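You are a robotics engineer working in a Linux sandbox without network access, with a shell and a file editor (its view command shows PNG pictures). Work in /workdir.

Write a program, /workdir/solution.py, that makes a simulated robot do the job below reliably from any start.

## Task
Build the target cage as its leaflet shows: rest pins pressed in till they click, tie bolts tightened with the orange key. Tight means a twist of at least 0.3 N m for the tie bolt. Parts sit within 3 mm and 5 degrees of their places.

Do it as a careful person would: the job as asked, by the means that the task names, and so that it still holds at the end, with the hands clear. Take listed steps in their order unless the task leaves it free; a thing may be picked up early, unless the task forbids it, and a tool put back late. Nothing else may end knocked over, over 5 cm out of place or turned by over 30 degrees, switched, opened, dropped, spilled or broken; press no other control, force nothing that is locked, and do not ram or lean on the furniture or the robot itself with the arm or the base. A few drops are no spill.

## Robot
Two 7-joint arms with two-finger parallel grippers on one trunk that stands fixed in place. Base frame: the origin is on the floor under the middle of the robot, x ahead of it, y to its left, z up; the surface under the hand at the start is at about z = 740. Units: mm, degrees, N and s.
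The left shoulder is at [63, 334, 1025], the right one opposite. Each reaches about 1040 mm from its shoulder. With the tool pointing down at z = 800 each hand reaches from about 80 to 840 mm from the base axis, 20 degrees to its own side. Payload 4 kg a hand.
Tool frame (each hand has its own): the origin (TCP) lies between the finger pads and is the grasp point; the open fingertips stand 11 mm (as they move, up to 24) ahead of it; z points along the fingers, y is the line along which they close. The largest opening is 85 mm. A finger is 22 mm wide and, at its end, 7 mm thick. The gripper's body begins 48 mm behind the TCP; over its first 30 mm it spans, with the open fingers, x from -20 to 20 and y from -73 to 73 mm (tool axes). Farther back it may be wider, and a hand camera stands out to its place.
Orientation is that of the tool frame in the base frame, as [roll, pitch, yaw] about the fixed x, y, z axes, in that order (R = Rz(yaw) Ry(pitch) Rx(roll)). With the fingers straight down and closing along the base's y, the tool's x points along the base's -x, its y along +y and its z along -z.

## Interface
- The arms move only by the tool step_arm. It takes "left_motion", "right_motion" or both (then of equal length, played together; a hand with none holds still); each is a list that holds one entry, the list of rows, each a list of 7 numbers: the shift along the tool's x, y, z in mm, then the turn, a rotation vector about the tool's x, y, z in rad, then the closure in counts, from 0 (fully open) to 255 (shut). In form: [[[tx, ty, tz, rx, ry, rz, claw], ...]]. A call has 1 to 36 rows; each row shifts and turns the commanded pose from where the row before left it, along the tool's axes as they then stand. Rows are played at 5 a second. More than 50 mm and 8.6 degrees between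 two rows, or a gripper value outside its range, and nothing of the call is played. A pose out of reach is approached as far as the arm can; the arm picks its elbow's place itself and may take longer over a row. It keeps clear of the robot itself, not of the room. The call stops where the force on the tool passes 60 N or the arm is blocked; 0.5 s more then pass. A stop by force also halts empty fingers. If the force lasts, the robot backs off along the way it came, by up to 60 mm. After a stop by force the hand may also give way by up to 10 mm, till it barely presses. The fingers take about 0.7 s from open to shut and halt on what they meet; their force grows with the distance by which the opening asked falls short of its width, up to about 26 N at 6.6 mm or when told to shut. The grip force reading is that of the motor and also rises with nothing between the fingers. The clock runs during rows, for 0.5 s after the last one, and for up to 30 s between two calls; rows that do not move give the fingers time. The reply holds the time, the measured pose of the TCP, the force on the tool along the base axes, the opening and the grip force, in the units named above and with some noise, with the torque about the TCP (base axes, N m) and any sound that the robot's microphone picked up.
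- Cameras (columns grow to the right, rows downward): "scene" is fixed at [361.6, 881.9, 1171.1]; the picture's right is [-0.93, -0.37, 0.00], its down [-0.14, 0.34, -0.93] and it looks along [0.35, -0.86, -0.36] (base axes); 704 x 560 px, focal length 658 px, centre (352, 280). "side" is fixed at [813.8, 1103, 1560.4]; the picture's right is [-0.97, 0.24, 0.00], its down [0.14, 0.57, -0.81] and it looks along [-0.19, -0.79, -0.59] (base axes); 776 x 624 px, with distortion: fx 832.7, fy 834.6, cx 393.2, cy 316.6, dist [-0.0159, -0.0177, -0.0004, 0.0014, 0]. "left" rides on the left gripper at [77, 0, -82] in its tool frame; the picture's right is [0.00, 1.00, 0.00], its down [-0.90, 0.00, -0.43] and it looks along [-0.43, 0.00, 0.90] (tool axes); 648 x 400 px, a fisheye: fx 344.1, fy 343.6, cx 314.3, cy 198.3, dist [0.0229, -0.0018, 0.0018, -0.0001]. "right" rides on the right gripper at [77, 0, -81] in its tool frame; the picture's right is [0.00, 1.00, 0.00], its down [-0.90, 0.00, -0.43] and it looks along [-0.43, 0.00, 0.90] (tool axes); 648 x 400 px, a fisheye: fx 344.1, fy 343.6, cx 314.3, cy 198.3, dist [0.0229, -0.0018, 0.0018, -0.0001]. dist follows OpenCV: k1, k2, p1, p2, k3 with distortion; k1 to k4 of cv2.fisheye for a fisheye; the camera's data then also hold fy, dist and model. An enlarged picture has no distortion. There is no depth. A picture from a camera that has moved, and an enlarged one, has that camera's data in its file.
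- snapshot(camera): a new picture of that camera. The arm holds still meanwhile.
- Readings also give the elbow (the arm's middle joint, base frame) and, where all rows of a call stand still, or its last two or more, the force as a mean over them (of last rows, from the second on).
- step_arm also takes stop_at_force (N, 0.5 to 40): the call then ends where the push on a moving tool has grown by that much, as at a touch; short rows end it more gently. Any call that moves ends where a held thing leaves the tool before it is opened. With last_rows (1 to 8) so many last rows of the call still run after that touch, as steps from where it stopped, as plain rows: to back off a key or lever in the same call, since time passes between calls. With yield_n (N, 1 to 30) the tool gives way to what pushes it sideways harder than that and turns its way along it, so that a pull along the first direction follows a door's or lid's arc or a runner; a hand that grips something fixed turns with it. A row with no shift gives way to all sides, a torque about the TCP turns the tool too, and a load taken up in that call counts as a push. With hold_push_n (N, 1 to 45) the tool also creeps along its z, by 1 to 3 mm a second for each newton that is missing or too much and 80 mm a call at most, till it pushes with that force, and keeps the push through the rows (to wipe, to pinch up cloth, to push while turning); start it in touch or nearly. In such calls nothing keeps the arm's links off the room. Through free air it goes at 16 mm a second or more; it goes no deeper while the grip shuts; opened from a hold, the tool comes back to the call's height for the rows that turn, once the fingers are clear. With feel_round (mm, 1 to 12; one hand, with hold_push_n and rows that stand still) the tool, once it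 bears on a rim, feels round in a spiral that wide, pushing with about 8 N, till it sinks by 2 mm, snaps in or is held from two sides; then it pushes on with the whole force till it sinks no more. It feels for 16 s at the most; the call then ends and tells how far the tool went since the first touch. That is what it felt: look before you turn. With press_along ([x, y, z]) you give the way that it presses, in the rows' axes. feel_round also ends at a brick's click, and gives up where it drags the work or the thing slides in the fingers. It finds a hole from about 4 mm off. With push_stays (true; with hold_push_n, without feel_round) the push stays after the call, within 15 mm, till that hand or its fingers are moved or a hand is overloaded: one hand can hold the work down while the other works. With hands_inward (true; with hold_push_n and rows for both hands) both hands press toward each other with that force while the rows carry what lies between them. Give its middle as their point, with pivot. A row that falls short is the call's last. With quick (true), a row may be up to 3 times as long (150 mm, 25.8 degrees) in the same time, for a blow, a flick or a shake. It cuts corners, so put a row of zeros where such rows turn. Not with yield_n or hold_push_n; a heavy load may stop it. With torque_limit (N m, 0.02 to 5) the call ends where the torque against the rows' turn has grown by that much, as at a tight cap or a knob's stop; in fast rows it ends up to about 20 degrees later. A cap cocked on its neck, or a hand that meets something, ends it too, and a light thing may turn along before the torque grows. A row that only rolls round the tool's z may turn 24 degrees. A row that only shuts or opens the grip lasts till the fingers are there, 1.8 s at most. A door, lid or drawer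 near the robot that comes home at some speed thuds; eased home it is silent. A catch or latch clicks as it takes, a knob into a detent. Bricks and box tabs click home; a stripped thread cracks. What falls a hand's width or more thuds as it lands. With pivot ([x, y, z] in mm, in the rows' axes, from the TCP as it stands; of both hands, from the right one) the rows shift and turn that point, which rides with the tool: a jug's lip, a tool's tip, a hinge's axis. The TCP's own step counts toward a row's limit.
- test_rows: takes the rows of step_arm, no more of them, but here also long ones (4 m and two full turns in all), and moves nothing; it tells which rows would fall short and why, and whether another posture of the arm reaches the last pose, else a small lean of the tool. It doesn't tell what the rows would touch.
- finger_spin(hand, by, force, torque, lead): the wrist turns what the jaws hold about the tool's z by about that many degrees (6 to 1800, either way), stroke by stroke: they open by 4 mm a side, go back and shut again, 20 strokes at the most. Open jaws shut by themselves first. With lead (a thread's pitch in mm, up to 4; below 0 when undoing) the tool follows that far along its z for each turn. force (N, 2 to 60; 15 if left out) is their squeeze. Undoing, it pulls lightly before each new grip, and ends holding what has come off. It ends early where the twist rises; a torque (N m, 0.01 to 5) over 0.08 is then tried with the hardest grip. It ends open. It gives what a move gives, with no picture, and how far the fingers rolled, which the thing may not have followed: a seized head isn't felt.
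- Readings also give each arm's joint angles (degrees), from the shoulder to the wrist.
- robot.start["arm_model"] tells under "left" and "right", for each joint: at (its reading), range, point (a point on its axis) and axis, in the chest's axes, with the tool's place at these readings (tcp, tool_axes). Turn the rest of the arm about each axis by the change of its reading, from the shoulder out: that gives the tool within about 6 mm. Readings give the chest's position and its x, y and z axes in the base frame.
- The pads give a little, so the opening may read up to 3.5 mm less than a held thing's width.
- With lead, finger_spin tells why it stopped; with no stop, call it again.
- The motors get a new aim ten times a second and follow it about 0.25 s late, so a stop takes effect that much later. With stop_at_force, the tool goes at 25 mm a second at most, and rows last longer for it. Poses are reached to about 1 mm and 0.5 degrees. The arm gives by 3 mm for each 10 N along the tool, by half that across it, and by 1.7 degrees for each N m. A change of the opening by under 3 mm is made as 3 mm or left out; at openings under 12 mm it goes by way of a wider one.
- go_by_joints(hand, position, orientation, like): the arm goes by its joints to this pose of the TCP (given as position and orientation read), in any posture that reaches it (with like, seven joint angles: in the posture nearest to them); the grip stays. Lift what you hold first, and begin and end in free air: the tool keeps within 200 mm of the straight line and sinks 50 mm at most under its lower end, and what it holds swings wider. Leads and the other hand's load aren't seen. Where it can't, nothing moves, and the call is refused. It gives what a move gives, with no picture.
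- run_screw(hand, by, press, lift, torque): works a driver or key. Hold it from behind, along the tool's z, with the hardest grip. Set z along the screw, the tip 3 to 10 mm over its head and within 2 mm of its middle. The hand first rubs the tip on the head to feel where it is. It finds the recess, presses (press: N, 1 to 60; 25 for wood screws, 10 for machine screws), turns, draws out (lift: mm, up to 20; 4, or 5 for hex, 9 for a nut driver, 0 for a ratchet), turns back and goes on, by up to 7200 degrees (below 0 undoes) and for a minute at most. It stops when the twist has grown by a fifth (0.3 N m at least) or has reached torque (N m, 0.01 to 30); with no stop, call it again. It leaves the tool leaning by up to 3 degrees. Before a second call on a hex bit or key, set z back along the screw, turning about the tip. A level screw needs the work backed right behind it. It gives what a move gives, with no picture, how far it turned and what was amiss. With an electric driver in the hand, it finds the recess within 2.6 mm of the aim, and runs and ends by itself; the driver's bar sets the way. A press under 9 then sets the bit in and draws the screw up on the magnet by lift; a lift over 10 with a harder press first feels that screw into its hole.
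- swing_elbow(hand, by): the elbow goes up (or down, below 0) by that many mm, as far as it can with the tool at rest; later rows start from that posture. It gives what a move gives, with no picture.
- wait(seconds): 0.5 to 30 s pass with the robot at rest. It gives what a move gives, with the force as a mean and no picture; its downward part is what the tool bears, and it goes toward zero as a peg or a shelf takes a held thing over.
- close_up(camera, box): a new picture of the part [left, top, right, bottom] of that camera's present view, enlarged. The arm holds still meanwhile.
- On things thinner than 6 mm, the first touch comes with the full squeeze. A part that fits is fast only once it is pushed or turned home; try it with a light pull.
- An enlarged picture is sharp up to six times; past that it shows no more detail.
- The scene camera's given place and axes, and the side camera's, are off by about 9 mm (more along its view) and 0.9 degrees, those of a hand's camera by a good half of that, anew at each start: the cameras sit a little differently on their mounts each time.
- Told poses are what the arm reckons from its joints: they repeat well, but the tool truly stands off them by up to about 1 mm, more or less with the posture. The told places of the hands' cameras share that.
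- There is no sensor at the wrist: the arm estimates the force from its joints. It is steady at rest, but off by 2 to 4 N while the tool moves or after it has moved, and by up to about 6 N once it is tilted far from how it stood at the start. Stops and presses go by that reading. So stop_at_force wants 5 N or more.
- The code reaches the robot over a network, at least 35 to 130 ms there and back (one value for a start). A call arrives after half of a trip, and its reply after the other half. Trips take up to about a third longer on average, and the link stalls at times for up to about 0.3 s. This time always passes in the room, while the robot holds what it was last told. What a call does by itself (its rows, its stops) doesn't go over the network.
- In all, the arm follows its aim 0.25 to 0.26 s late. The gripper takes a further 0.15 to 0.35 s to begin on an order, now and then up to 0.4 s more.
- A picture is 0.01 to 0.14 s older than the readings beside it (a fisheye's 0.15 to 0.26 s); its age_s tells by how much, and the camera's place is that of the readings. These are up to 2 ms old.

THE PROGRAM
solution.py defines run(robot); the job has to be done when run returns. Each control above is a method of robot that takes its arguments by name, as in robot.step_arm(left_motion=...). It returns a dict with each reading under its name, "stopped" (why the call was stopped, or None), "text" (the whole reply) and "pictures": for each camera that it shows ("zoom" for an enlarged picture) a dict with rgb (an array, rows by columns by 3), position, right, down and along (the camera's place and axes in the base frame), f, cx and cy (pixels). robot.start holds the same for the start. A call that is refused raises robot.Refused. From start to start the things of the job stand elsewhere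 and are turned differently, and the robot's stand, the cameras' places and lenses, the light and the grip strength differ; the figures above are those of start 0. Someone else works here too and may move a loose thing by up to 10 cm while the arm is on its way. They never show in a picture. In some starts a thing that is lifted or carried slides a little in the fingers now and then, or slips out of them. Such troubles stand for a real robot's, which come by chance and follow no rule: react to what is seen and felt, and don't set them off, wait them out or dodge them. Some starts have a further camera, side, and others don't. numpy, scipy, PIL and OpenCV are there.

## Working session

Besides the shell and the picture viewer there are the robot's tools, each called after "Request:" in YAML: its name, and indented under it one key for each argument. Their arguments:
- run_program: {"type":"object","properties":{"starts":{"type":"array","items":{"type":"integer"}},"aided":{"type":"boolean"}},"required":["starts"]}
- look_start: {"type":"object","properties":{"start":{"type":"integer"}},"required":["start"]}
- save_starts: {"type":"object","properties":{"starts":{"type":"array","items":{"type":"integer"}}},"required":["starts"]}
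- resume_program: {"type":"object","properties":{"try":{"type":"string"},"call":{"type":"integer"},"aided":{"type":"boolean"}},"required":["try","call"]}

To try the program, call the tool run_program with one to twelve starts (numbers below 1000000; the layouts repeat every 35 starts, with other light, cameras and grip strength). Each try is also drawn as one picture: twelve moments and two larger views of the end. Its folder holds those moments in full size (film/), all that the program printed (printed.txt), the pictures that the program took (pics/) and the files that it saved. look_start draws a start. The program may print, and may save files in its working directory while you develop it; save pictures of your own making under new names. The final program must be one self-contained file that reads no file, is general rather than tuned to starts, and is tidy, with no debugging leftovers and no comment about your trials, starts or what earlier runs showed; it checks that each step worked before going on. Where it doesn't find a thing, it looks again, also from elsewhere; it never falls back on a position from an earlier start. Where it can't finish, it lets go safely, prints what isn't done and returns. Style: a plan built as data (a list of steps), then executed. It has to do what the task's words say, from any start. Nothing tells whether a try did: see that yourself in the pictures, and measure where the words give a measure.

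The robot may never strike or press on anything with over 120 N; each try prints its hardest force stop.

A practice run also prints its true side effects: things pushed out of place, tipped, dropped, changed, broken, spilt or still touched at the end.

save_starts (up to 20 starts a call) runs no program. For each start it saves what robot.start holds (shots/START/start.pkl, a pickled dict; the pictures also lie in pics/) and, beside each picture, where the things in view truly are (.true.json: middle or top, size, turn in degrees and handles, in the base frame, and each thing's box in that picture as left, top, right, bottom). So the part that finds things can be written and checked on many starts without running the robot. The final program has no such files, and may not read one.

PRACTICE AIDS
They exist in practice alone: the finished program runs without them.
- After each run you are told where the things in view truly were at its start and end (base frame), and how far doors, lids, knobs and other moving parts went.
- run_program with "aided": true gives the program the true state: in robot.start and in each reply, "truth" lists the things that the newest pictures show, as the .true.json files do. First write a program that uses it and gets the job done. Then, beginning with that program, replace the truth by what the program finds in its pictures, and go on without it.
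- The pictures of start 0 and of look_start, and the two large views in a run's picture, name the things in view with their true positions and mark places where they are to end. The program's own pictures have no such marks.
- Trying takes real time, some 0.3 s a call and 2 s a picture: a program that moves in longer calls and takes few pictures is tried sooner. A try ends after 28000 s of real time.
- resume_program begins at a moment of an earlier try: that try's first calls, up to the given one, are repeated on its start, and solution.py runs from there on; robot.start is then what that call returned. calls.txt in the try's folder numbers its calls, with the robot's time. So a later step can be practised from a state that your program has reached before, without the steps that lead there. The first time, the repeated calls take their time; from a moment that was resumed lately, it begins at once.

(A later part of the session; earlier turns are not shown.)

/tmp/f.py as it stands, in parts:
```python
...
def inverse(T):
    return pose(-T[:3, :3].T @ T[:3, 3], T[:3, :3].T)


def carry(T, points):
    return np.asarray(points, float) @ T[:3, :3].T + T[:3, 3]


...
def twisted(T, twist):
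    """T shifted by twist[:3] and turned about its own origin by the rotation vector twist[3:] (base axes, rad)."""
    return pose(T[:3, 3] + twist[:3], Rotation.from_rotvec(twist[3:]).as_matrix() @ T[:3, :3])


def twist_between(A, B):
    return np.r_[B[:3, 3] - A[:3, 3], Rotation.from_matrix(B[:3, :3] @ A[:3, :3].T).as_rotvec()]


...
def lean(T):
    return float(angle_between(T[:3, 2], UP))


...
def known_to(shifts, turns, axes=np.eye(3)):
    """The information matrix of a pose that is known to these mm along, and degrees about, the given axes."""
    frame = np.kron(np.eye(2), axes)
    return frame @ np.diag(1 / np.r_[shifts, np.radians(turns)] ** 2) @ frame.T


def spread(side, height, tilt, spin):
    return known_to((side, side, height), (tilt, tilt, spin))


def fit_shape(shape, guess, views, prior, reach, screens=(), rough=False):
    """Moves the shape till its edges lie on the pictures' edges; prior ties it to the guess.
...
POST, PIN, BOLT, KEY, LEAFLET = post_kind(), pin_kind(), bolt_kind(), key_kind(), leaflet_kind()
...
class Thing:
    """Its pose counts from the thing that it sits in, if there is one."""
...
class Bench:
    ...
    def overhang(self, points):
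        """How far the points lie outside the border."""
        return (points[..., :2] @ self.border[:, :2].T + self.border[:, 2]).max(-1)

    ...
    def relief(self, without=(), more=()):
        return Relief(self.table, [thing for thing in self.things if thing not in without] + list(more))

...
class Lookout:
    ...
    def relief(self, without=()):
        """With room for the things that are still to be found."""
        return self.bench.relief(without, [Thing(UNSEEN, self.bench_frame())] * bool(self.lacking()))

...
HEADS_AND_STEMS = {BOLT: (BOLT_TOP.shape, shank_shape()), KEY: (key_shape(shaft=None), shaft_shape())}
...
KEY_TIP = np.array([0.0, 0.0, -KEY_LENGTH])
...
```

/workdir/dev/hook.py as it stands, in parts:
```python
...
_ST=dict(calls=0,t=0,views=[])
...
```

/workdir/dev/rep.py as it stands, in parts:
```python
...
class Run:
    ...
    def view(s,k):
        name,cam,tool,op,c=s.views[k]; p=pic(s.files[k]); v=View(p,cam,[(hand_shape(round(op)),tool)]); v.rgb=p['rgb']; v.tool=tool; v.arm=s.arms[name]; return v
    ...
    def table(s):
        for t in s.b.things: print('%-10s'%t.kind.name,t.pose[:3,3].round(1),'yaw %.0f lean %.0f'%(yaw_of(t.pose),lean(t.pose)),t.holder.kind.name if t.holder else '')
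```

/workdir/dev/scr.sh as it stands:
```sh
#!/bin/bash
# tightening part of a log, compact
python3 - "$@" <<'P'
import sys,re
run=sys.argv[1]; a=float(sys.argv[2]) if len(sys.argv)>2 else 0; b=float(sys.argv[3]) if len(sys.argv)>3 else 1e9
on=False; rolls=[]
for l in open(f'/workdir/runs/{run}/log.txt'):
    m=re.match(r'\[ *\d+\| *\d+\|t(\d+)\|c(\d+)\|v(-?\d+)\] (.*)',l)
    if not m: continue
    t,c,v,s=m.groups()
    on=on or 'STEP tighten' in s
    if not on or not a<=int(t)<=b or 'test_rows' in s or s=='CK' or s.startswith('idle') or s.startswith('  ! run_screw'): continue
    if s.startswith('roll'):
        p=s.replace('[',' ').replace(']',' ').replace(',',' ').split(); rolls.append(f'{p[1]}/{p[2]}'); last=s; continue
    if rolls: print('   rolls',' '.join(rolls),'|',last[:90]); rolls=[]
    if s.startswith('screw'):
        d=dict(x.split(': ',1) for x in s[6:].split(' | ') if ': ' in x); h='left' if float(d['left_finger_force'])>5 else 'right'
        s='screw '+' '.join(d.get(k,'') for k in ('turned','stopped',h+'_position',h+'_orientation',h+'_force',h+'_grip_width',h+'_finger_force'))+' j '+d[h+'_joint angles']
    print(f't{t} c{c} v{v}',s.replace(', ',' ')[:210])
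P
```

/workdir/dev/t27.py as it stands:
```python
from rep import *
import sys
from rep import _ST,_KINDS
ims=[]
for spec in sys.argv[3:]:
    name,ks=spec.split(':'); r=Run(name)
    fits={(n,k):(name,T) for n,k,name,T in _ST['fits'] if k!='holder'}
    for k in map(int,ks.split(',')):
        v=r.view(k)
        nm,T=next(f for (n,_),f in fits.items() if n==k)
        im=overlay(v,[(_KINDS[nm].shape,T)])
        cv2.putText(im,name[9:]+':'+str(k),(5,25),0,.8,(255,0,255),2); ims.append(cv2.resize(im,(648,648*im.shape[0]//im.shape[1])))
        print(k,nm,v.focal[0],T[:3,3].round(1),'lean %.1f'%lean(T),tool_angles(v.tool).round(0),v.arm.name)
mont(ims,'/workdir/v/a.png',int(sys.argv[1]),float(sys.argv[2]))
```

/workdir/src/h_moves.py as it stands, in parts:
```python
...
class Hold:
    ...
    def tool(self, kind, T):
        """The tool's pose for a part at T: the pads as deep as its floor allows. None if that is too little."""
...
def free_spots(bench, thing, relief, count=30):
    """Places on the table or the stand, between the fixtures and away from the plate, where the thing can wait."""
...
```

View /workdir/runs/032_start110/film.png

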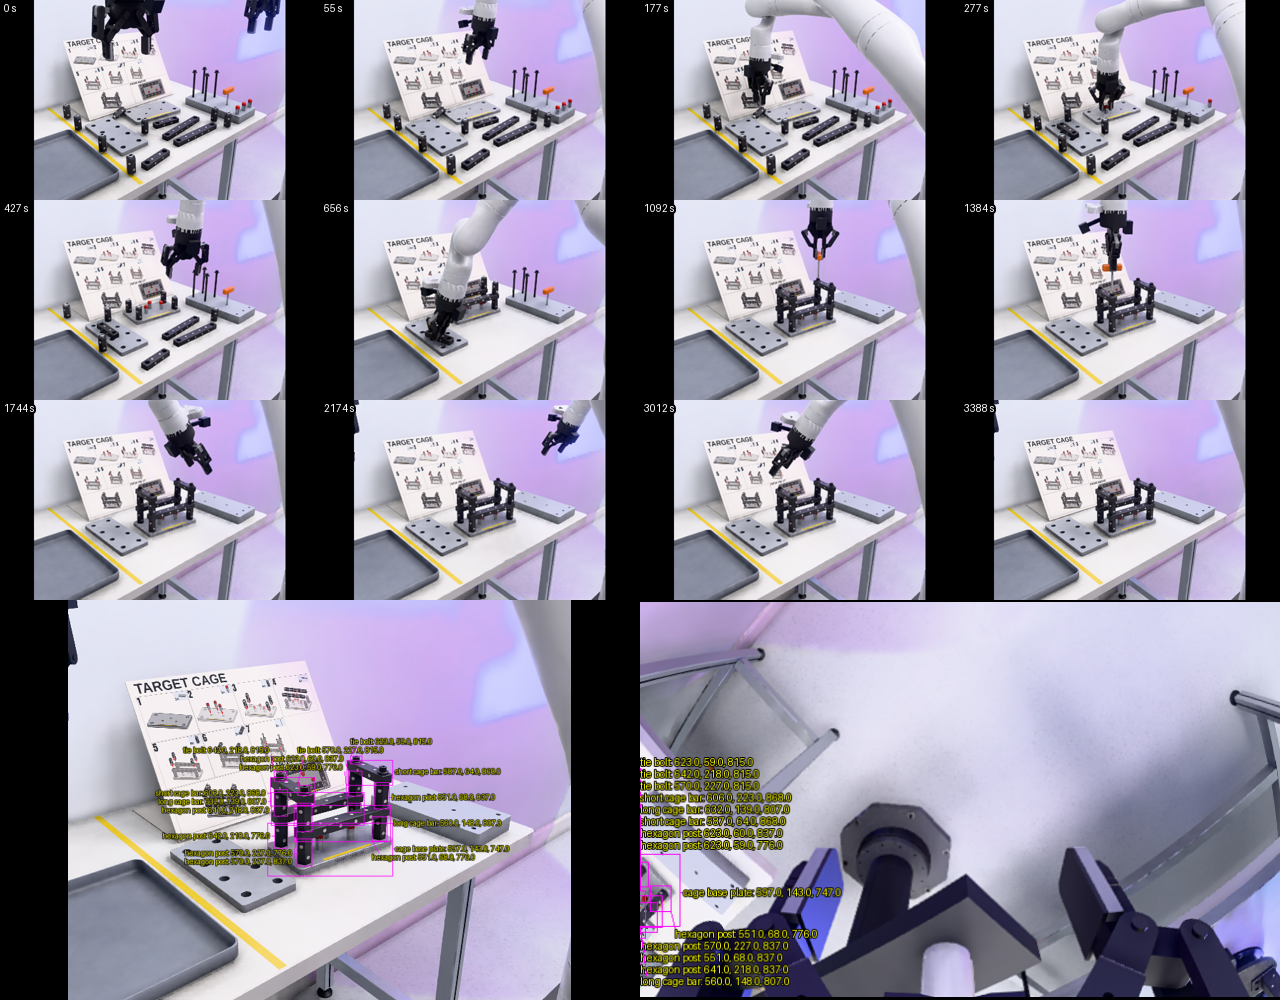

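```bash
cd /workdir; dev/scr.sh 032_start110 0 1395 | grep -v "holder" | cut -c1-200 | tail -75; dev/scr.sh 032_start110 1726 1800 | cut -c1-200; cd dev; python3 t27.py 3 0.8 032_start110:193,195,197,205,207,209
```

```text
   rolls 0.13/0.0 0.73/0.0 0.77/0.0 | roll 0.77 0.0 [-1.4, 1.7, 0.1] [-0.0, 0.3] 33.4  
t967 c630 v154 tip 1.0 78 1.0 1.0 26
t967 c630 v154 load key 1.0 78 [0.18 -0.07 -0.08 -0.08 -0.31 0.02]
t967 c631 v155 STEP tighten a tie bolt (2 of 4)
t970 c634 v156 tip 0.95 72 1.0 1.0 20
t970 c634 v156 load key 0.99 74 [0.09 0.11 3.22 0.15 0.01 0.07]
t970 c635 v157 bolt 0.33 43 [0.01 0.01 0.01] tip [-0.1 -0.06 95.01] 0.23
t1036 c637 v157 screw 371.0  [624.3 60.1 987.7] [-179.8 -0.4 -180.0] [-1.1 1.6 -0.9] 15.9 22.0 j [25.4 48.0 0.4 43.7 -0.6 88.6 154.9]
t1038 c638 v157 STEP tighten a tie bolt (2 of 4)
t1044 c641 v158 tip 0.92 71 1.0 1.0 16
t1044 c641 v158 load key 1.0 77 [0.31 -0.01 2.57 -0.17 0.25 0.06]
t1044 c642 v159 bolt 0.48 43 [0.25 -0.19 -0.01] tip [0.58 0.19 97.58] 0.07
t1092 c644 v159 screw 534.0 the grip bears no more twist [622.8 59.9 979.4] [-179.7 0.1 -42.3] [-0.9 1.2 1.0] 15.9 22.5 j [30.3 47.6 12.6 46.4 -8.9 86.7 21.2]
   rolls 0.06/0.0 0.09/0.0 0.11/0.0 0.33/0.0 0.51/0.6 0.66/0.9 | roll 0.66 0.9 [0.4, 1.2, -1.5] [-0.0, 0.1] 32.1  
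t1104 c654 v160 tip 1.0 78 1.0 1.0 15
t1104 c654 v160 load key 1.0 78 [0.2 -0.11 -0.22 -0.4 0.01 0.01]
t1104 c655 v161 STEP tighten a tie bolt (3 of 4)
t1107 c658 v162 tip 0.99 77 0.6 0.84 29
t1107 c658 v162 load key 0.99 77 [-0.19 -0.01 0.16 -0.0 -0.0 -0.0]
t1107 c659 v163 bolt 0.49 50 [0.18 -0.48 -0.0] tip [0.61 0.66 97.52] 0.44
t1170 c661 v163 screw 344.0  [568.5 228.4 992.1] [-179.3 1.4 171.1] [-1.2 1.4 -2.1] 15.9 21.9 j [4.3 30.4 -10.8 76.3 5.1 72.3 173.8]
t1172 c662 v163 STEP tighten a tie bolt (3 of 4)
t1179 c665 v164 tip 1.0 78 0.59 0.83 24
t1179 c665 v164 load key 1.0 78 [0.1 0.05 -0.09 -0.0 -0.0 0.01]
t1179 c666 v165 bolt 0.54 52 [0.15 -0.11 0.02] tip [0.71 0.71 97.43] 0.44
t1235 c668 v165 screw 231.0  [564.5 228.5 991.1] [179.9 1.8 164.3] [-0.4 0.6 -1.0] 15.9 21.3 j [-3.7 31.5 -25.3 77.3 13.7 72.3 173.6]
t1236 c669 v165 STEP tighten a tie bolt (3 of 4)
t1243 c672 v166 tip 1.0 78 0.78 0.86 42
t1243 c672 v166 load key 0.75 57 [-0.0 0.11 0.89 0.12 3.61 0.0]
t1243 c673 v167 bolt 0.5 43 [0.13 0.07 0.01] tip [6.1 0.64 98.15] 3.7
t1248 c676 v168 tip 0.78 61 0.06 0.0 3
t1248 c676 v168 load key 0.78 61 [0.03 -0.04 -0.07 0.0 -0.0 -0.01]
t1252 c679 v169 lower 26.0 25.56 25.56 [0.12 -0.06] [-0.9 1.0 0.9] 
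t1254 c682 v170 tip 0.79 62 0.27 0.42 17
t1254 c682 v170 load key 0.79 62 [0.01 0.0 -0.04 0.0 -0.0 -0.01]
t1258 c685 v171 lower 26.0 25.61 25.61 [0.44 0.18] [-1.0 1.7 -1.3] 
t1261 c688 v172 tip 0.79 62 0.39 0.36 30
t1261 c688 v172 load key 0.79 62 [0.01 0.01 -0.04 0.0 -0.0 -0.01]
t1264 c691 v173 lower 26.0 25.47 25.47 [0.47 0.62] [-0.2 0.9 0.4] 
t1267 c694 v174 tip 0.79 62 0.28 0.25 21
t1267 c694 v174 load key 0.79 62 [0.01 0.0 -0.03 0.0 -0.0 -0.01]
t1271 c697 v175 lower 26.0 25.76 25.76 [0.75 0.08] [-0.9 1.0 -0.7] 
t1273 c700 v176 tip 0.79 62 0.31 0.43 22
t1273 c700 v176 load key 0.79 62 [0.01 0.0 -0.03 0.0 -0.0 -0.01]
t1277 c703 v177 lower 26.0 25.73 25.73 [0.33 0.23] [-3.1 0.6 -0.3] 
t1280 c706 v178 tip 0.79 62 0.39 0.42 30
t1280 c706 v178 load key 0.79 62 [0.01 0.0 -0.01 0.0 -0.0 -0.01]
t1283 c709 v179 lower 26.0 25.49 25.49 [0.32 -0.66] [-0.9 1.4 -0.3] 
t1286 c712 v180 tip 0.79 61 0.24 0.5 15
t1286 c712 v180 load key 0.79 61 [-0.0 0.0 -0.0 0.0 -0.0 -0.01]
t1290 c715 v181 lower 26.0 25.66 25.66 [-0.06 -0.1] [-0.9 1.0 0.0] 
t1292 c718 v182 tip 0.79 61 0.36 0.39 27
t1292 c718 v182 load key 0.79 61 [0.01 0.0 -0.01 0.0 -0.0 -0.01]
t1296 c721 v183 lower 26.0 25.77 25.77 [0.09 0.08] [-1.2 1.3 0.6] 
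t1299 c724 v184 tip 0.79 62 0.41 0.42 31
t1299 c724 v184 load key 0.79 62 [-0.0 -0.01 -0.0 0.0 -0.0 -0.0]
t1302 c727 v185 lower 26.0 25.87 25.87 [0.23 -0.16] [0.3 1.9 0.6] 
t1305 c730 v186 tip 0.82 63 1.0 1.0 16
t1305 c730 v186 load key 1.0 79 [1.11 -0.04 0.55 0.41 -3.23 0.05]
t1307 c733 v188 tip 1.0 79 0.59 0.55 30
t1307 c733 v188 load key 1.0 79 [0.04 -0.0 0.03 -0.0 -0.0 0.01]
t1313 c736 v189 lower 26.0 0.55 0.55 [-0.18 0.01] [0.2 3.6 5.5] 
t1316 c741 v191 inspect key 1.0 116 [-0.56 -0.09 -0.03 0.34 -0.02 -0.09]
t1316 c741 v191 STEP tighten a tie bolt (3 of 4)
t1318 c745 v192 take key left 0.0 1.0 116 [-0.0 0.22 -0.08 0.1 0.02 -0.02]
t1323 c748 v192 grip 15.7 [-0.29 -0.36 -0.36]
t1326 c749 v192 STEP tighten a tie bolt (3 of 4)
t1329 c752 v193 tip 0.49 39 0.51 0.61 22
t1329 c752 v193 load key 0.76 66 [1.07 -0.09 9.41 -0.01 0.65 0.22]
t1329 c753 v194 bolt 0.42 35 [0.5 -0.09 -0.01] tip [1.7 -0.08 100.11] 0.65
t1384 c755 v194 screw 459.0 the grip bears no more twist [569.5 226.3 982.6] [179.7 -0.8 60.5] [-1.4 1.4 -0.8] 15.9 21.6 j [43.7 40.1 60.2 77.8 -34.1 80.5 -45.1]
   rolls 0.03/0.0 0.1/0.0 0.59/0.0 0.63/0.6 | roll 0.63 0.6 [-1.6, -0.4, -0.6] [0.07, 0.4] -38.6  
t1394 c763 v195 tip 1.0 78 0.84 0.78 26
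t1394 c763 v195 load key 0.82 57 [-0.51 0.16 -0.27 0.24 1.68 0.01]
t1394 c764 v196 STEP tighten a tie bolt (4 of 4)
t1726 c938 v246 lower 26.0 28.85 28.85 [-0.52 -0.85] [-1.5 0.9 0.0] 
t1739 c945 v246   ! step_arm thud thud thud thud None
t1754 c958 v250 review 4 False {'key': 1}
t1754 c958 v250 review 4 True {'key': 1}
t1798 c972 v254 review 8 True {'key': 1}
193 key 734.0 [570.4 228.4 976.6] lean 0.6 [-12.  -0.   0.] left
195 key 800.9 [568.9 227.8 981.3] lean 3.0 [58.  1. -0.] left
197 key 780.2 [546.2  70.2 988.6] lean 2.3 [-29.  -0.   0.] left
205 key 779.0 [547.9  70.1 986. ] lean 2.5 [-28.   0.   0.] left
207 key 847.7 [ 516.2 -106.2  869.7] lean 0.2 [-88.  -2.  -0.] left
209 key 843.8 [ 516.3 -105.   868.7] lean 0.4 [-88.  -2.  -0.] left
```

View /workdir/v/a.png

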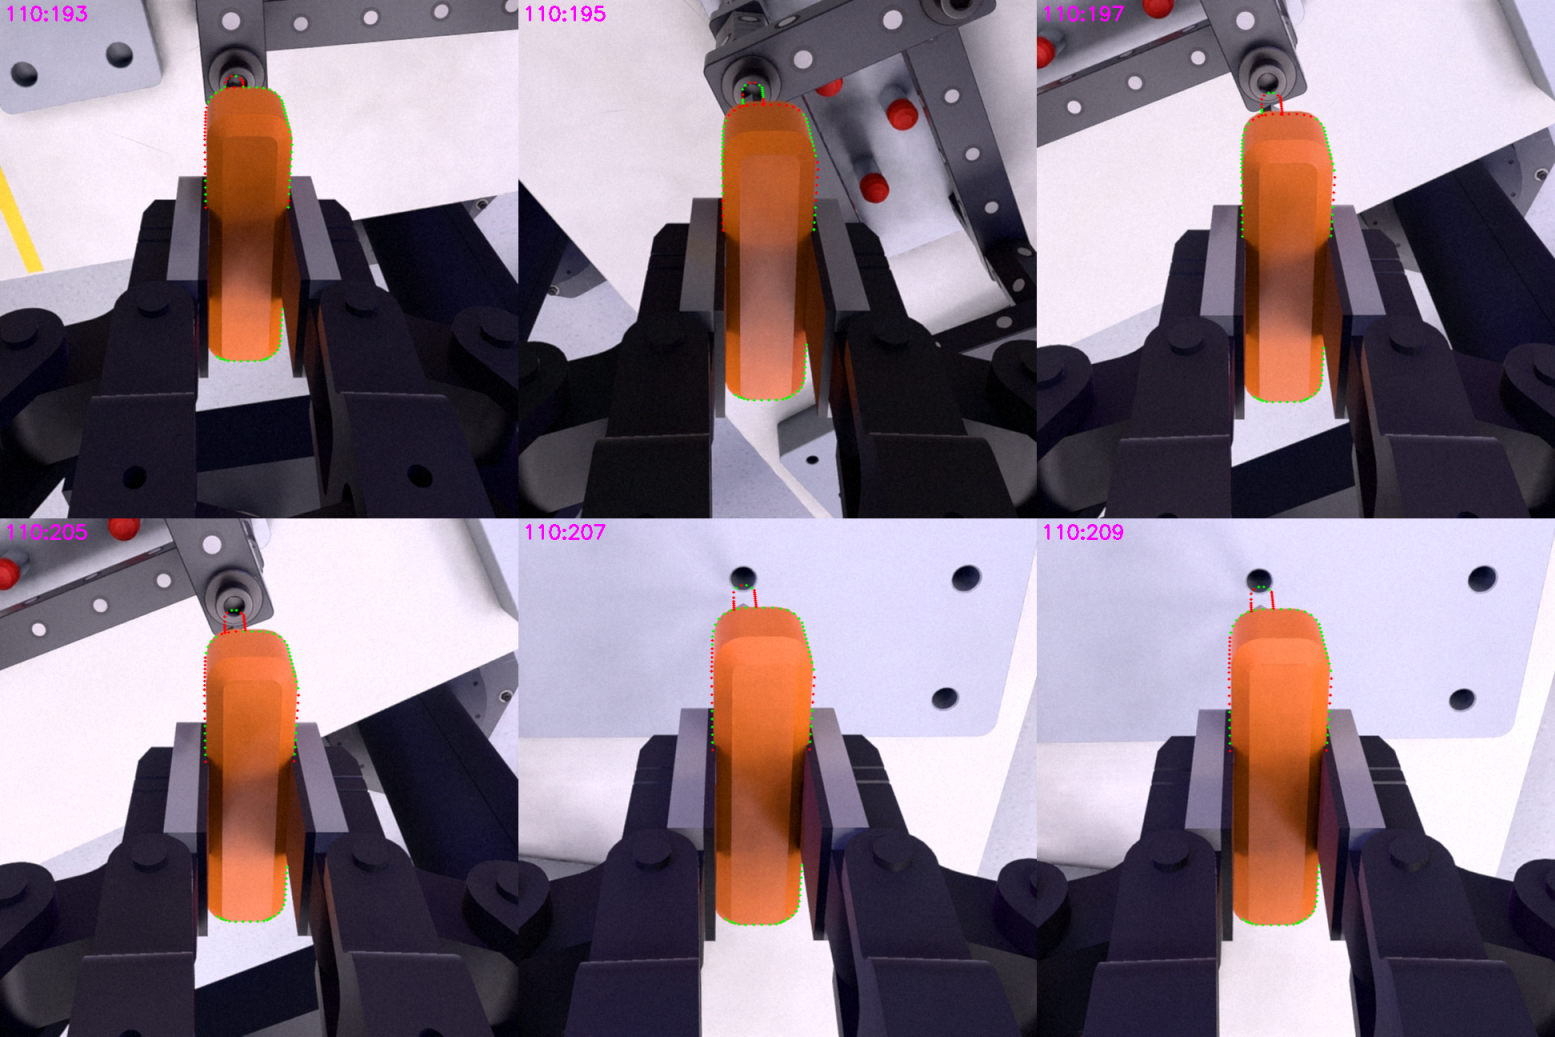

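```bash
cd /workdir; grep -n "def free_spots" -B1 -A28 src/h_moves.py; sed -n '938,946p' runs/032_start110/calls.txt; grep -n "def key_shape" -A16 src/b_shapes.py; grep -n "def best_fit" -A3 src/c_vision.py; cd dev; python3 - <<'E'
from rep import *
r=Run('032_start110','ck879.pkl'); r.table(); b=r.b
L=r.L; arm=L.active; th=arm.load
hanging=arm.tool@arm.held
for _,spot in free_spots(b,Thing(th.kind,hanging),L.relief([th]))[:8]: print(spot[:3,3].round(),lean(spot).__round__(),b.overhang(spot[:3,3]).round())
E
```

```text
180-
181:def free_spots(bench, thing, relief, count=30):
182-    """Places on the table or the stand, between the fixtures and away from the plate, where the thing can wait."""
183-    kind, plate = thing.kind, bench.the(PLATE)
184-    rest = kind.resting(max(kind.rests, key=lambda T: T[2, :3] @ thing.pose[2, :3]), 0)
185-    outline = carry(rest, kind.shape.skin(7.0)) * (1, 1, 0)
186-    outline = outline[::max(1, len(outline) // 60)]
187-    grid = plate.pose[:2, 3] + np.mgrid[-400:401:20, -400:401:20].reshape(2, -1).T
188-    grid = grid[bench.overhang(grid) < -15]
189-    options = []
190-    for yaw in range(0, 180, 15):
191-        points = carry(turn("z", yaw), outline) + np.c_[grid, np.zeros(len(grid))][:, None]
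192-        floor = relief.height(points, 0).min(1)
193-        to_plate = np.maximum(np.abs(carry(inverse(plate.pose), points)[..., :2]) - (100, 55), 0)
194-        to_plate = np.linalg.norm(to_plate, axis=-1).min(1)
195-        on_table = bench.overhang(points).max(1) < 0
196-        clear = sum(relief.height(points + 14 * level(angle), 2).max(1) < floor + 1 for angle in range(0, 360, 45))
197-        flat = (relief.height(points, 2).max(1) < floor + 1) & (floor < bench.table + STAND_THICKNESS + 1)
198-        usable, far = on_table & flat & (to_plate > 50), np.linalg.norm(grid - thing.pose[:2, 3], axis=1)
199-        costs = (8 - clear) / 3 - np.minimum(to_plate, 110) / 40 + far / 400
200-        options += [(costs[k], upright((*grid[k], floor[k]), yaw)) for k in np.flatnonzero(usable)]
201-    chosen = []
202-    for _, T in sorted(options, key=lambda option: option[0]):
203-        is_new = (distance(T, S) > 45 or abs(wrap(yaw_of(T) - yaw_of(S), 180)) > 20 for S in chosen)
204-        if len(chosen) < count and all(is_new):
205-            chosen.append(T)
206-    return [(None, T @ half @ rest) for T in chosen for half in turns("z", (0, 180))]
938 1726.0 s step_arm
939 1727.4 s step_arm
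940 1727.7 s test_rows
941 1732.1 s step_arm
942 1735.2 s step_arm
943 1736.0 s step_arm
944 1737.2 s step_arm
945 1738.8 s step_arm
946 1740.1 s step_arm
221:def key_shape(shaft=EITHER):
222-    """Origin in the middle of the handle, x along it."""
223-    wide, narrow = rectangle(30, 8, 5), rectangle(27, 5, 2)
224-    shape = Shape().loft([(-10, narrow), (-7, wide), (7, wide), (10, narrow)], LIGHT, WARM, group=MARKS)
225-    return shape.loft([(-KEY_LENGTH, circle(3.46, 6)), (-10, circle(3.46, 6))], shaft).done()
226-
227-
228-def shaft_shape():
229-    """Of the key as the hand's camera sees it; the rim of the tip counts as its mark."""
230-    shape = Shape(0.6)
231-    shape.loft([(-KEY_LENGTH, circle(3.46, 6)), (12 - KEY_LENGTH, circle(3.46, 6))], EITHER, group=MARKS - 1)
232-    return shape.block(31, 8, -8, 10).done()
233-
234-
235-def finger_tip(opening):
236-    """How far the fingertips stand ahead of the TCP."""
237-    return np.sqrt(57.15 ** 2 - (opening / 2 - 4.7) ** 2) - 32.7
233:def best_fit(shape, guesses, views, prior, reach, screens=()):
234-    return max((fit_shape(shape, guess, views, prior, reach, screens) for guess in guesses), key=Fit.weight)
235-
236-
plate      [596.5 144.1 753.3] yaw -97 lean 0 
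rack       [ 516.3 -105.2  769.4] yaw 2 lean 0 
leaflet    [777.9 128.3 739.4] yaw -91 lean 0 
post stand [637.7 326.2 753.4] yaw -0 lean 0 
tray       [593.7 555.  739.4] yaw -0 lean 0 
tie bolt   [642.  219.1 885.5] yaw 38 lean 0 plate
tie bolt   [551.   69.1 886.1] yaw 23 lean 0 plate
tie bolt   [570.5 227.9 885.3] yaw 23 lean 0 plate
tie bolt   [622.5  60.3 885.7] yaw 23 lean 0 plate
rest pin   [588.7 179.3 786.3] yaw 68 lean 0 plate
rest pin   [612.4 142.2 786.3] yaw 23 lean 0 plate
rest pin   [580.4 111.8 786.3] yaw 38 lean 0 plate
key        [ 516.9 -104.2  868.4] yaw 92 lean 0 
long bar   [560.4 148.7 806.1] yaw 83 lean 0 plate
short bar  [606.3 223.5 867.3] yaw 173 lean 0 plate
post       [551.   69.1 836.8] yaw 143 lean 0 plate
post       [642.  219.1 775.8] yaw 143 lean 0 plate
post       [551.   69.1 775.8] yaw 143 lean 0 plate
post       [622.5  60.3 775.8] yaw 143 lean 0 plate
post       [570.5 227.9 836.8] yaw 143 lean 0 plate
post       [570.5 227.9 775.8] yaw 143 lean 0 plate
post       [642.  219.1 836.8] yaw 143 lean 0 plate
post       [622.5  60.3 836.8] yaw -97 lean 0 plate
long bar   [632.2 139.7 806.3] yaw 83 lean 0 plate
short bar  [586.7  64.7 867.3] yaw -7 lean 0 plate
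[456.   4. 748.] 87 -32.0
[456.   4. 748.] 87 -32.0
[716. 344. 762.] 87 -34.0
[716. 344. 762.] 87 -34.0
[656. 344. 762.] 87 -34.0
[656. 344. 762.] 87 -34.0
[716. 324. 762.] 87 -35.0
[716. 324. 762.] 87 -35.0
```

```bash
cd /workdir; grep -E "STEP|take post|load post|inspect post|TROUBLE|slid" runs/032_start115/log.txt | cut -c1-150 | sed 's/^\[[^t]*t/[t/' | sed -n '/stand a lower/,/upper/p'; grep -E "slid" runs/032_start{115,116,114}/log.txt | cut -c1-190
```

```text
[t572|c351|v75] STEP stand a lower post (1 of 4)
[t578|c355|v76] take post left 25.0 0.94 96 [-0.59, 0.53, 0.39, -0.0, 0.0, 0.86]
[t589|c362|v77] load post 0.77 69 [-0.38, 0.02, -0.39, 6.43, 0.93, -13.55]
[t592|c366|v79] load post 0.77 69 [0.14, 0.04, 0.0, -0.01, 0.29, -0.01]
[t604|c377|v82] inspect post 0.74 64 [-0.22, 0.19, 0.39, -0.45, -0.27, -0.7]
[t604|c377|v82] STEP stand a lower post (2 of 4)
[t608|c381|v83] take post left 20.0 0.95 157 [-0.68, 0.37, 0.28, 0.39, 0.0, -12.54]
[t617|c387|v83] TROUBLE the post has slipped out of the fingers 
[t617|c387|v83] STEP take stock after a surprise
[t634|c401|v87] STEP stand a lower post (2 of 4)
[t650|c411|v88] TROUBLE the short bar has slipped out of the fingers 
[t650|c411|v88] STEP take stock after a surprise
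[t683|c429|v92] STEP stand a lower post (2 of 4)
[t707|c446|v95] STEP stand a lower post (2 of 4)
[t711|c450|v96] take post left 20.0 0.97 114 [-0.06, -1.12, 0.37, 0.0, -0.0, -0.81]
[t722|c457|v97] load post 0.94 133 [-0.05, 0.13, -0.21, -0.06, -0.12, -0.02]
[t730|c465|v100] inspect post 0.94 105 [0.68, -0.01, -0.12, -0.79, 0.49, -0.01]
[t730|c465|v100] STEP stand a lower post (3 of 4)
[t734|c469|v101] take post left 10.0 0.87 169 [0.14, -0.5, 0.41, -0.0, 0.0, -3.49]
[t744|c476|v102] load post 0.88 124 [0.0, 0.12, -0.16, 0.13, -0.1, 0.0]
[t752|c484|v105] inspect post 0.98 201 [0.23, -0.03, 0.1, -0.0, 0.06, 0.01]
[t752|c484|v105] STEP stand a lower post (4 of 4)
[t756|c488|v106] take post left 10.0 0.91 179 [-0.36, 0.19, 0.42, -0.0, -0.0, 0.33]
[t767|c495|v107] load post 0.9 130 [0.13, 0.11, -0.12, 0.03, -0.07, 0.0]
[t775|c503|v110] inspect post 0.95 191 [0.11, -0.36, 0.41, 0.02, 0.03, 0.11]
[t775|c503|v110] STEP lay a long bar (1 of 2)
[t797|c522|v115] STEP lay a long bar (2 of 2)
[t820|c541|v120] STEP stand an upper post (1 of 4)
runs/032_start115/log.txt:[1019| 147|t553|c337|v71] slide left rest pin (0, 0, -10) 15.0 0.73 [-50.0, 0.0, 0.0, 0.0, 0.0, 0.0]
runs/032_start115/log.txt:[1037| 147|t568|c344|v72] slid [0.8, -1.7, 2.9] None [0.38, 0.46, 0.64, -0.18, 0.31, -0.1]
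runs/032_start115/log.txt:[2476| 199|t1225|c815|v181] slide right long bar (0, 0, 0) 20.0 1.86 [-133.49, -96.98, 0.0, 0.0, 0.0, -45.0]
runs/032_start115/log.txt:[2538| 199|t1238|c822|v182] slid [6.3, 1.5, 3.7] None [3.49, -1.01, 2.47, 0.43, -0.26, -0.95]
runs/032_start115/log.txt:[4129| 210|t1814|c936|v214] STEP slide the cage back
runs/032_start115/log.txt:[4131| 211|t1814|c937|v214] slide right long bar (0, 0, 0) 20.0 2.09 [163.31, 97.64, 0.0, 0.0, 0.0, 54.62]
runs/032_start115/log.txt:[4169| 211|t1831|c944|v215] slid [-3.4, -3.9, 2.8] None [-0.58, -2.16, 0.15, -0.53, 0.65, 0.78]
runs/032_start116/log.txt:[1444|  64|t717|c529|v131] slide right long bar (0, 0, 0) 15.0 1.65 [-132.05, -28.07, 0.0, 0.0, 0.0, 0.0]
runs/032_start116/log.txt:[1494|  64|t728|c536|v132] slid [4.6, 0.2, 1.1] None [0.61, 0.32, -0.08, 0.17, -0.07, -0.06]
runs/032_start116/log.txt:[3232|  73|t1338|c668|v164] STEP slide the cage back
runs/032_start116/log.txt:[3234|  74|t1338|c669|v164] slide right long bar (0, 0, 0) 15.0 1.63 [126.83, 25.68, 0.0, 0.0, 0.0, 1.32]
runs/032_start116/log.txt:[3253|  74|t1349|c676|v165] slid [-4.2, -0.2, 3.7] None [-3.03, 0.85, -0.09, -0.29, 0.68, 0.12]
runs/032_start114/log.txt:[1566| 123|t735|c533|v131] slide right long bar (0, 0, 0) 10.0 1.66 [-79.47, -42.25, 0.0, 0.0, 0.0, 0.0]
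runs/032_start114/log.txt:[1601| 123|t746|c540|v132] slid [2.7, 3.0, 1.8] None [0.36, 1.32, -0.44, 0.23, -0.17, 0.21]
runs/032_start114/log.txt:[3381| 133|t1355|c658|v166] STEP slide the cage back
runs/032_start114/log.txt:[3384| 135|t1355|c659|v166] slide right long bar (0, 0, 0) 10.0 1.63 [72.28, 37.99, 0.0, 0.0, 0.0, 0.55]
runs/032_start114/log.txt:[3412| 135|t1366|c666|v167] slid [-4.3, -1.9, 1.4] None [-1.27, -1.1, -0.33, -0.26, 0.36, -0.25]
```

```bash
cd /workdir; grep -n "def girth" -A10 src/*.py; sed -n 1,100p src/h_moves.py; grep -E "grip " runs/032_start115/log.txt | sed -n 6,14p
```

```text
src/h_moves.py:77:def girth(kind, held, tool, width):
src/h_moves.py-78-    """By how much more than the width the fingers have to open to pass what stands out over them."""
src/h_moves.py-79-    x, y, z = carry(held, kind.shape.skin(7.0)).T
src/h_moves.py-80-    drop = (z - finger_tip(width)) / tool[2, 2]
src/h_moves.py-81-    below = x - drop * tool[2, 0]
src/h_moves.py-82-    over = y[(drop > 0) & (np.minimum(x, below) < 11) & (np.maximum(x, below) > -11)]
src/h_moves.py-83-    return 2 * np.abs(over).max() - width if len(over) and np.ptp(over) > width + 4 else 0.0
src/h_moves.py-84-
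src/h_moves.py-85-
src/h_moves.py-86-def inside(things, points, margin):
src/h_moves.py-87-    """Which of the points lie in any of the things, grown by the margin."""


# ---------------------------------------------------------------- choosing how to take and put a part

TILTS = np.arange(-35.0, 66, 5)
ROOM_COSTS = (np.inf, 1.5, 0.3, 0.0)
TAKE_PLAY, NARROW_PLAY, RELEASE_PLAY = 12, 6, 9       # by how much the fingers stand wider than the part


@dataclass
class Hold:
    """A way to take a part: the grip, the hand's turn from it, its tilt, and how far the pads are off its point."""
    grip: Grip
    way: float
    tilt: float
    shift: float = 0.0

    def tool(self, kind, T):
        """The tool's pose for a part at T: the pads as deep as its floor allows. None if that is too little."""
        point = carry(T, self.grip.point)
        headroom = self.grip.headroom or point[2] - lowest(kind, T) - 2.0
        cos, sin = np.cos(np.radians(self.tilt)), np.sin(np.radians(self.tilt))
        side = 11 - (11 - np.clip(1.5 * headroom / (cos + abs(sin)), 5, 11)) * min(1.0, abs(self.tilt) / 15)
        depth = min(11.0, (headroom - side * abs(sin)) / cos)
        pads = pose((np.sign(sin) * (side - 11) + self.shift, 0, finger_tip(self.grip.width) - depth))
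        heading = azimuth(T[:3, :3] @ self.grip.across) + self.way
        return tool_pose(point, heading, self.tilt) @ inverse(pads) if depth > 2.2 else None

    def held(self, T, tool):
        """The part's pose in the tool frame, once the pads have squared it."""
        local = inverse(tool) @ T
        across, point = local[:3, :3] @ self.grip.across, carry(local, self.grip.point)
        squaring = twisted(np.eye(4), np.r_[0, 0, 0, np.cross(across, (0, np.sign(across[1]), 0))])
        return pose(point * (1, 0, 1)) @ squaring @ inverse(pose(point)) @ local


@dataclass
class Move:
    cost: float
    arm: Arm
    thing: Thing
    hold: Hold
    take: np.ndarray
    place: tuple
    put: np.ndarray
    opening: float      # on the way to the part


def pose_of(place):
    """A place is a holder and a pose that counts from it, or None and a pose in the base frame."""
    holder, local = place
    return local if holder is None else holder.pose @ local


def ways_to_take(kind, T, tilts=TILTS):
    """(hold, tool pose, pose in the hand) for a part at T."""
    return known_ways(kind, T.tobytes(), tuple(tilts))


@functools.lru_cache(64)
def known_ways(kind, pose_bytes, tilts):
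    T, ways, slack = np.frombuffer(pose_bytes).reshape(4, 4), [], 0.14 if kind.is_round else 0.28
    grips = [grip for grip in kind.grips
             if abs(T[2, :3] @ grip.across) < slack and grip.leans[0] <= off_plumb(T) <= grip.leans[1]]
    for hold in itertools.starmap(Hold, itertools.product(grips, (90, -90), tilts)):
        tool = hold.tool(kind, T)
        if tool is not None and fits_in_hand(kind, held := hold.held(T, tool)):
            ways.append((hold, tool, held))
    return ways


def fits_in_hand(kind, held):
    x, _, z = carry(held, kind.shape.skin(7.0)).T
    return np.all(z > np.maximum(-72, -22 - 0.8 * np.maximum(np.abs(x) - 25, 0)))


def girth(kind, held, tool, width):
    """By how much more than the width the fingers have to open to pass what stands out over them."""
    x, y, z = carry(held, kind.shape.skin(7.0)).T
    drop = (z - finger_tip(width)) / tool[2, 2]
    below = x - drop * tool[2, 0]
    over = y[(drop > 0) & (np.minimum(x, below) < 11) & (np.maximum(x, below) > -11)]
    return 2 * np.abs(over).max() - width if len(over) and np.ptp(over) > width + 4 else 0.0


def inside(things, points, margin):
    """Which of the points lie in any of the things, grown by the margin."""
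    found = np.zeros(len(points), bool)
    for thing in things:
        shape, local = thing.kind.shape, carry(inverse(thing.pose), points)
        for planes, middle, radius in zip(shape.solids, shape.middles, shape.radii):
            near = np.flatnonzero(np.linalg.norm(local - middle, axis=1) < radius + abs(margin))
            found[near] |= (local[near] @ planes[:, :3].T + planes[:, 3]).max(1) < margin
    return found


def covers(bench, thing, shift=0.0):
    """The parts under which a loose part lies, or would lie after a shift."""
    points, above = carry(raised(thing.pose, 2), thing.kind.shape.skin(7.0)) + shift, thing.pose[:3, 3] + 5000 * UP
    return [other for other in bench.parts() if other is not thing and not thing.holder and
[ 842| 136|t479|c284|v61] grip 14.7 [-0.22, 0.26, -0.38]
[ 906| 139|t510|c307|v66] grip 24.1 [-0.25, 0.33, 0.05]
[ 982| 142|t541|c326|v69] grip 24.1 [0.6, 0.25, -0.93]
[1032| 147|t566|c343|v72] grip 14.7 [0.07, 0.09, 0.24]
[1065| 149|t584|c358|v76] grip 22.0 [0.06, -0.54, -1.1]
[1137| 152|t614|c384|v83] grip 22.0 [-0.1, 0.26, -0.66]
[1190| 157|t648|c408|v88] grip 24.1 [0.04, 0.15, -0.05]
[1257| 161|t694|c436|v93] grip 24.1 [0.11, -0.29, 0.98]
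[1289| 162|t717|c453|v96] grip 22.0 [1.04, 0.5, -0.54]
```

```bash
cd /workdir/dev; cat > t94.py <<'E'
from rep import *
from rep import _ST,_KINDS
import sys
hs,ss=HEADS_AND_STEMS[KEY]
for name in sys.argv[1:]:
    r=Run(name); out=[]
    for n,k,nm,T in _ST['fits']:
        if nm!='key' or k!='load': continue
        v=r.view(n); tool=v.tool
        if np.linalg.norm((inverse(tool)@T)[:3,3])>32: continue
        row=[]
        for sw in (-4,-3,-2,-1,0,1,2,3,4):
            G=twisted(T,np.r_[0,0,0,np.radians(sw)*tool[:3,1]])
            f=fit_shape(hs,G,[v],spread(2,1,.1,.1),2.0); row.append(f.count)
        free=fit_shape(hs,T,[v],known_to((2,1,2),(.1,4,.1),tool[:3,:3]),2.0)
        st=fit_shape(ss,T,[v],known_to((0.05,)*3,(1,.5,.3),tool[:3,:3]),2.0)
        H=inverse(tool)@T
        print(name[9:],n,row,'free %.1f %d'%(np.degrees(twist_between(T,free.pose)[3:]@tool[:3,1]),free.count),'stem %.2f %.2f %d'%(st.support,st.mark_support,st.count),carry(H,KEY_TIP).round(1))
E
python3 t94.py 032_start110 | awk 'NR<12 || (NR>12 && NR%3==0)' | head -32; python3 t94.py 032_start109 | head -12
```

```text
110 150 [46, 48, 62, 69, 71, 72, 58, 59, 60] free 0.0 72 stem 0.90 0.82 26 [ 0.2  0.6 91.9]
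110 152 [45, 44, 56, 66, 72, 72, 57, 57, 56] free 0.3 72 stem 0.75 0.82 21 [ 0.1  0.  91.9]
110 154 [51, 63, 65, 76, 78, 78, 61, 59, 58] free 0.2 78 stem 1.00 1.00 25 [-0.2  0.1 91.8]
110 156 [48, 48, 60, 70, 74, 77, 61, 60, 59] free 0.3 76 stem 1.00 1.00 19 [-0.1 -0.1 95. ]
110 158 [48, 48, 57, 71, 77, 78, 63, 62, 61] free 0.5 77 stem 1.00 1.00 16 [ 0.6  0.2 97.6]
110 160 [59, 60, 65, 77, 78, 78, 77, 61, 59] free 0.2 78 stem 1.00 1.00 16 [ 0.8  0.7 97.4]
110 162 [54, 57, 70, 73, 75, 74, 59, 56, 61] free -0.8 73 stem 0.88 0.92 14 [ 0.6  0.7 97.5]
110 164 [50, 57, 72, 77, 78, 78, 66, 62, 61] free -0.2 78 stem 0.80 0.92 12 [ 0.7  0.7 97.4]
110 166 [73, 56, 55, 57, 55, 55, 52, 50, 49] free -3.7 77 stem 0.73 0.75 37 [ 6.1  0.6 98.2]
110 168 [77, 78, 62, 62, 62, 60, 60, 59, 54] free -3.2 78 stem 0.06 0.00 3 [ 6.1  0.6 98.1]
110 170 [77, 78, 63, 62, 62, 61, 60, 60, 54] free -3.1 78 stem 0.14 0.20 7 [ 6.1  0.6 98. ]
110 178 [77, 77, 62, 61, 62, 61, 61, 60, 55] free -3.1 77 stem 0.16 0.20 8 [ 6.2  0.6 97.9]
110 184 [77, 77, 62, 61, 61, 62, 61, 61, 55] free -3.1 77 stem 0.08 0.11 4 [ 6.2  0.6 97.9]
110 193 [53, 56, 64, 68, 67, 60, 58, 60, 45] free -0.1 67 stem 0.69 0.62 11 [  1.7  -0.1 100.1]
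110 199 [60, 77, 77, 75, 70, 63, 58, 43, 49] free -1.2 76 stem 0.15 0.28 5 [ 4.  -0.3 99.4]
110 205 [52, 62, 65, 64, 63, 54, 52, 46, 44] free -1.3 65 stem 0.21 0.39 7 [ 4.2 -0.3 98.7]
110 211 [52, 53, 73, 68, 66, 62, 57, 44, 43] free -0.9 71 stem 0.06 0.11 2 [ 4.7 -0.4 98.2]
110 217 [52, 56, 74, 68, 68, 64, 58, 47, 43] free -0.9 72 stem 0.16 0.28 5 [ 4.7 -0.4 98.2]
110 223 [51, 54, 73, 69, 67, 63, 59, 46, 43] free -0.9 71 stem 0.12 0.22 4 [ 4.6 -0.4 98.2]
110 229 [52, 55, 73, 69, 67, 64, 57, 45, 44] free -0.9 70 stem 0.09 0.17 3 [ 4.6 -0.4 98.2]
110 235 [52, 55, 73, 69, 66, 63, 57, 45, 45] free -0.9 73 stem 0.12 0.22 4 [ 4.6 -0.4 98.2]
110 241 [51, 56, 73, 70, 66, 63, 56, 46, 46] free -0.9 72 stem 0.06 0.11 2 [ 4.6 -0.4 98.2]
109 131 [55, 55, 66, 75, 75, 74, 57, 57, 55] free 0.1 75 stem 0.97 0.91 56 [ 0.1 -0.5 89.2]
109 133 [54, 54, 66, 75, 73, 74, 57, 57, 55] free 0.1 73 stem 0.91 0.77 53 [-0.1  0.3 89.2]
109 135 [54, 57, 59, 75, 75, 75, 59, 57, 56] free 0.1 75 stem 0.97 1.00 56 [ 0.   0.7 89.4]
109 137 [54, 56, 60, 75, 75, 72, 59, 55, 55] free -0.6 75 stem 0.63 0.68 37 [ 0.1  0.6 89. ]
109 139 [54, 54, 59, 74, 74, 73, 49, 56, 57] free -0.6 74 stem 0.36 0.64 21 [ 0.2  0.7 88.9]
109 141 [54, 54, 60, 74, 74, 73, 62, 56, 56] free -0.5 74 stem 0.55 0.64 32 [ 0.2  0.7 88.9]
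109 143 [52, 53, 61, 66, 74, 74, 62, 58, 59] free 0.8 74 stem 0.90 0.86 52 [ 0.2  0.7 89.5]
109 145 [54, 54, 57, 74, 74, 73, 59, 57, 55] free -0.2 74 stem 0.92 0.78 55 [ 0.2  0.6 89. ]
109 147 [52, 53, 54, 75, 74, 74, 60, 57, 57] free -0.1 74 stem 0.92 0.86 54 [ 0.3  0.3 89.1]
109 149 [53, 54, 59, 72, 69, 68, 52, 50, 49] free 0.5 68 stem 0.69 0.64 40 [ 0.3  0.3 89.4]
109 151 [54, 54, 55, 74, 74, 70, 56, 57, 56] free -0.4 74 stem 0.97 1.00 58 [ 0.3  0.4 89.1]
109 153 [52, 54, 58, 73, 75, 74, 58, 58, 57] free -0.4 75 stem 0.95 0.95 56 [ 0.3  0.3 89.2]
```

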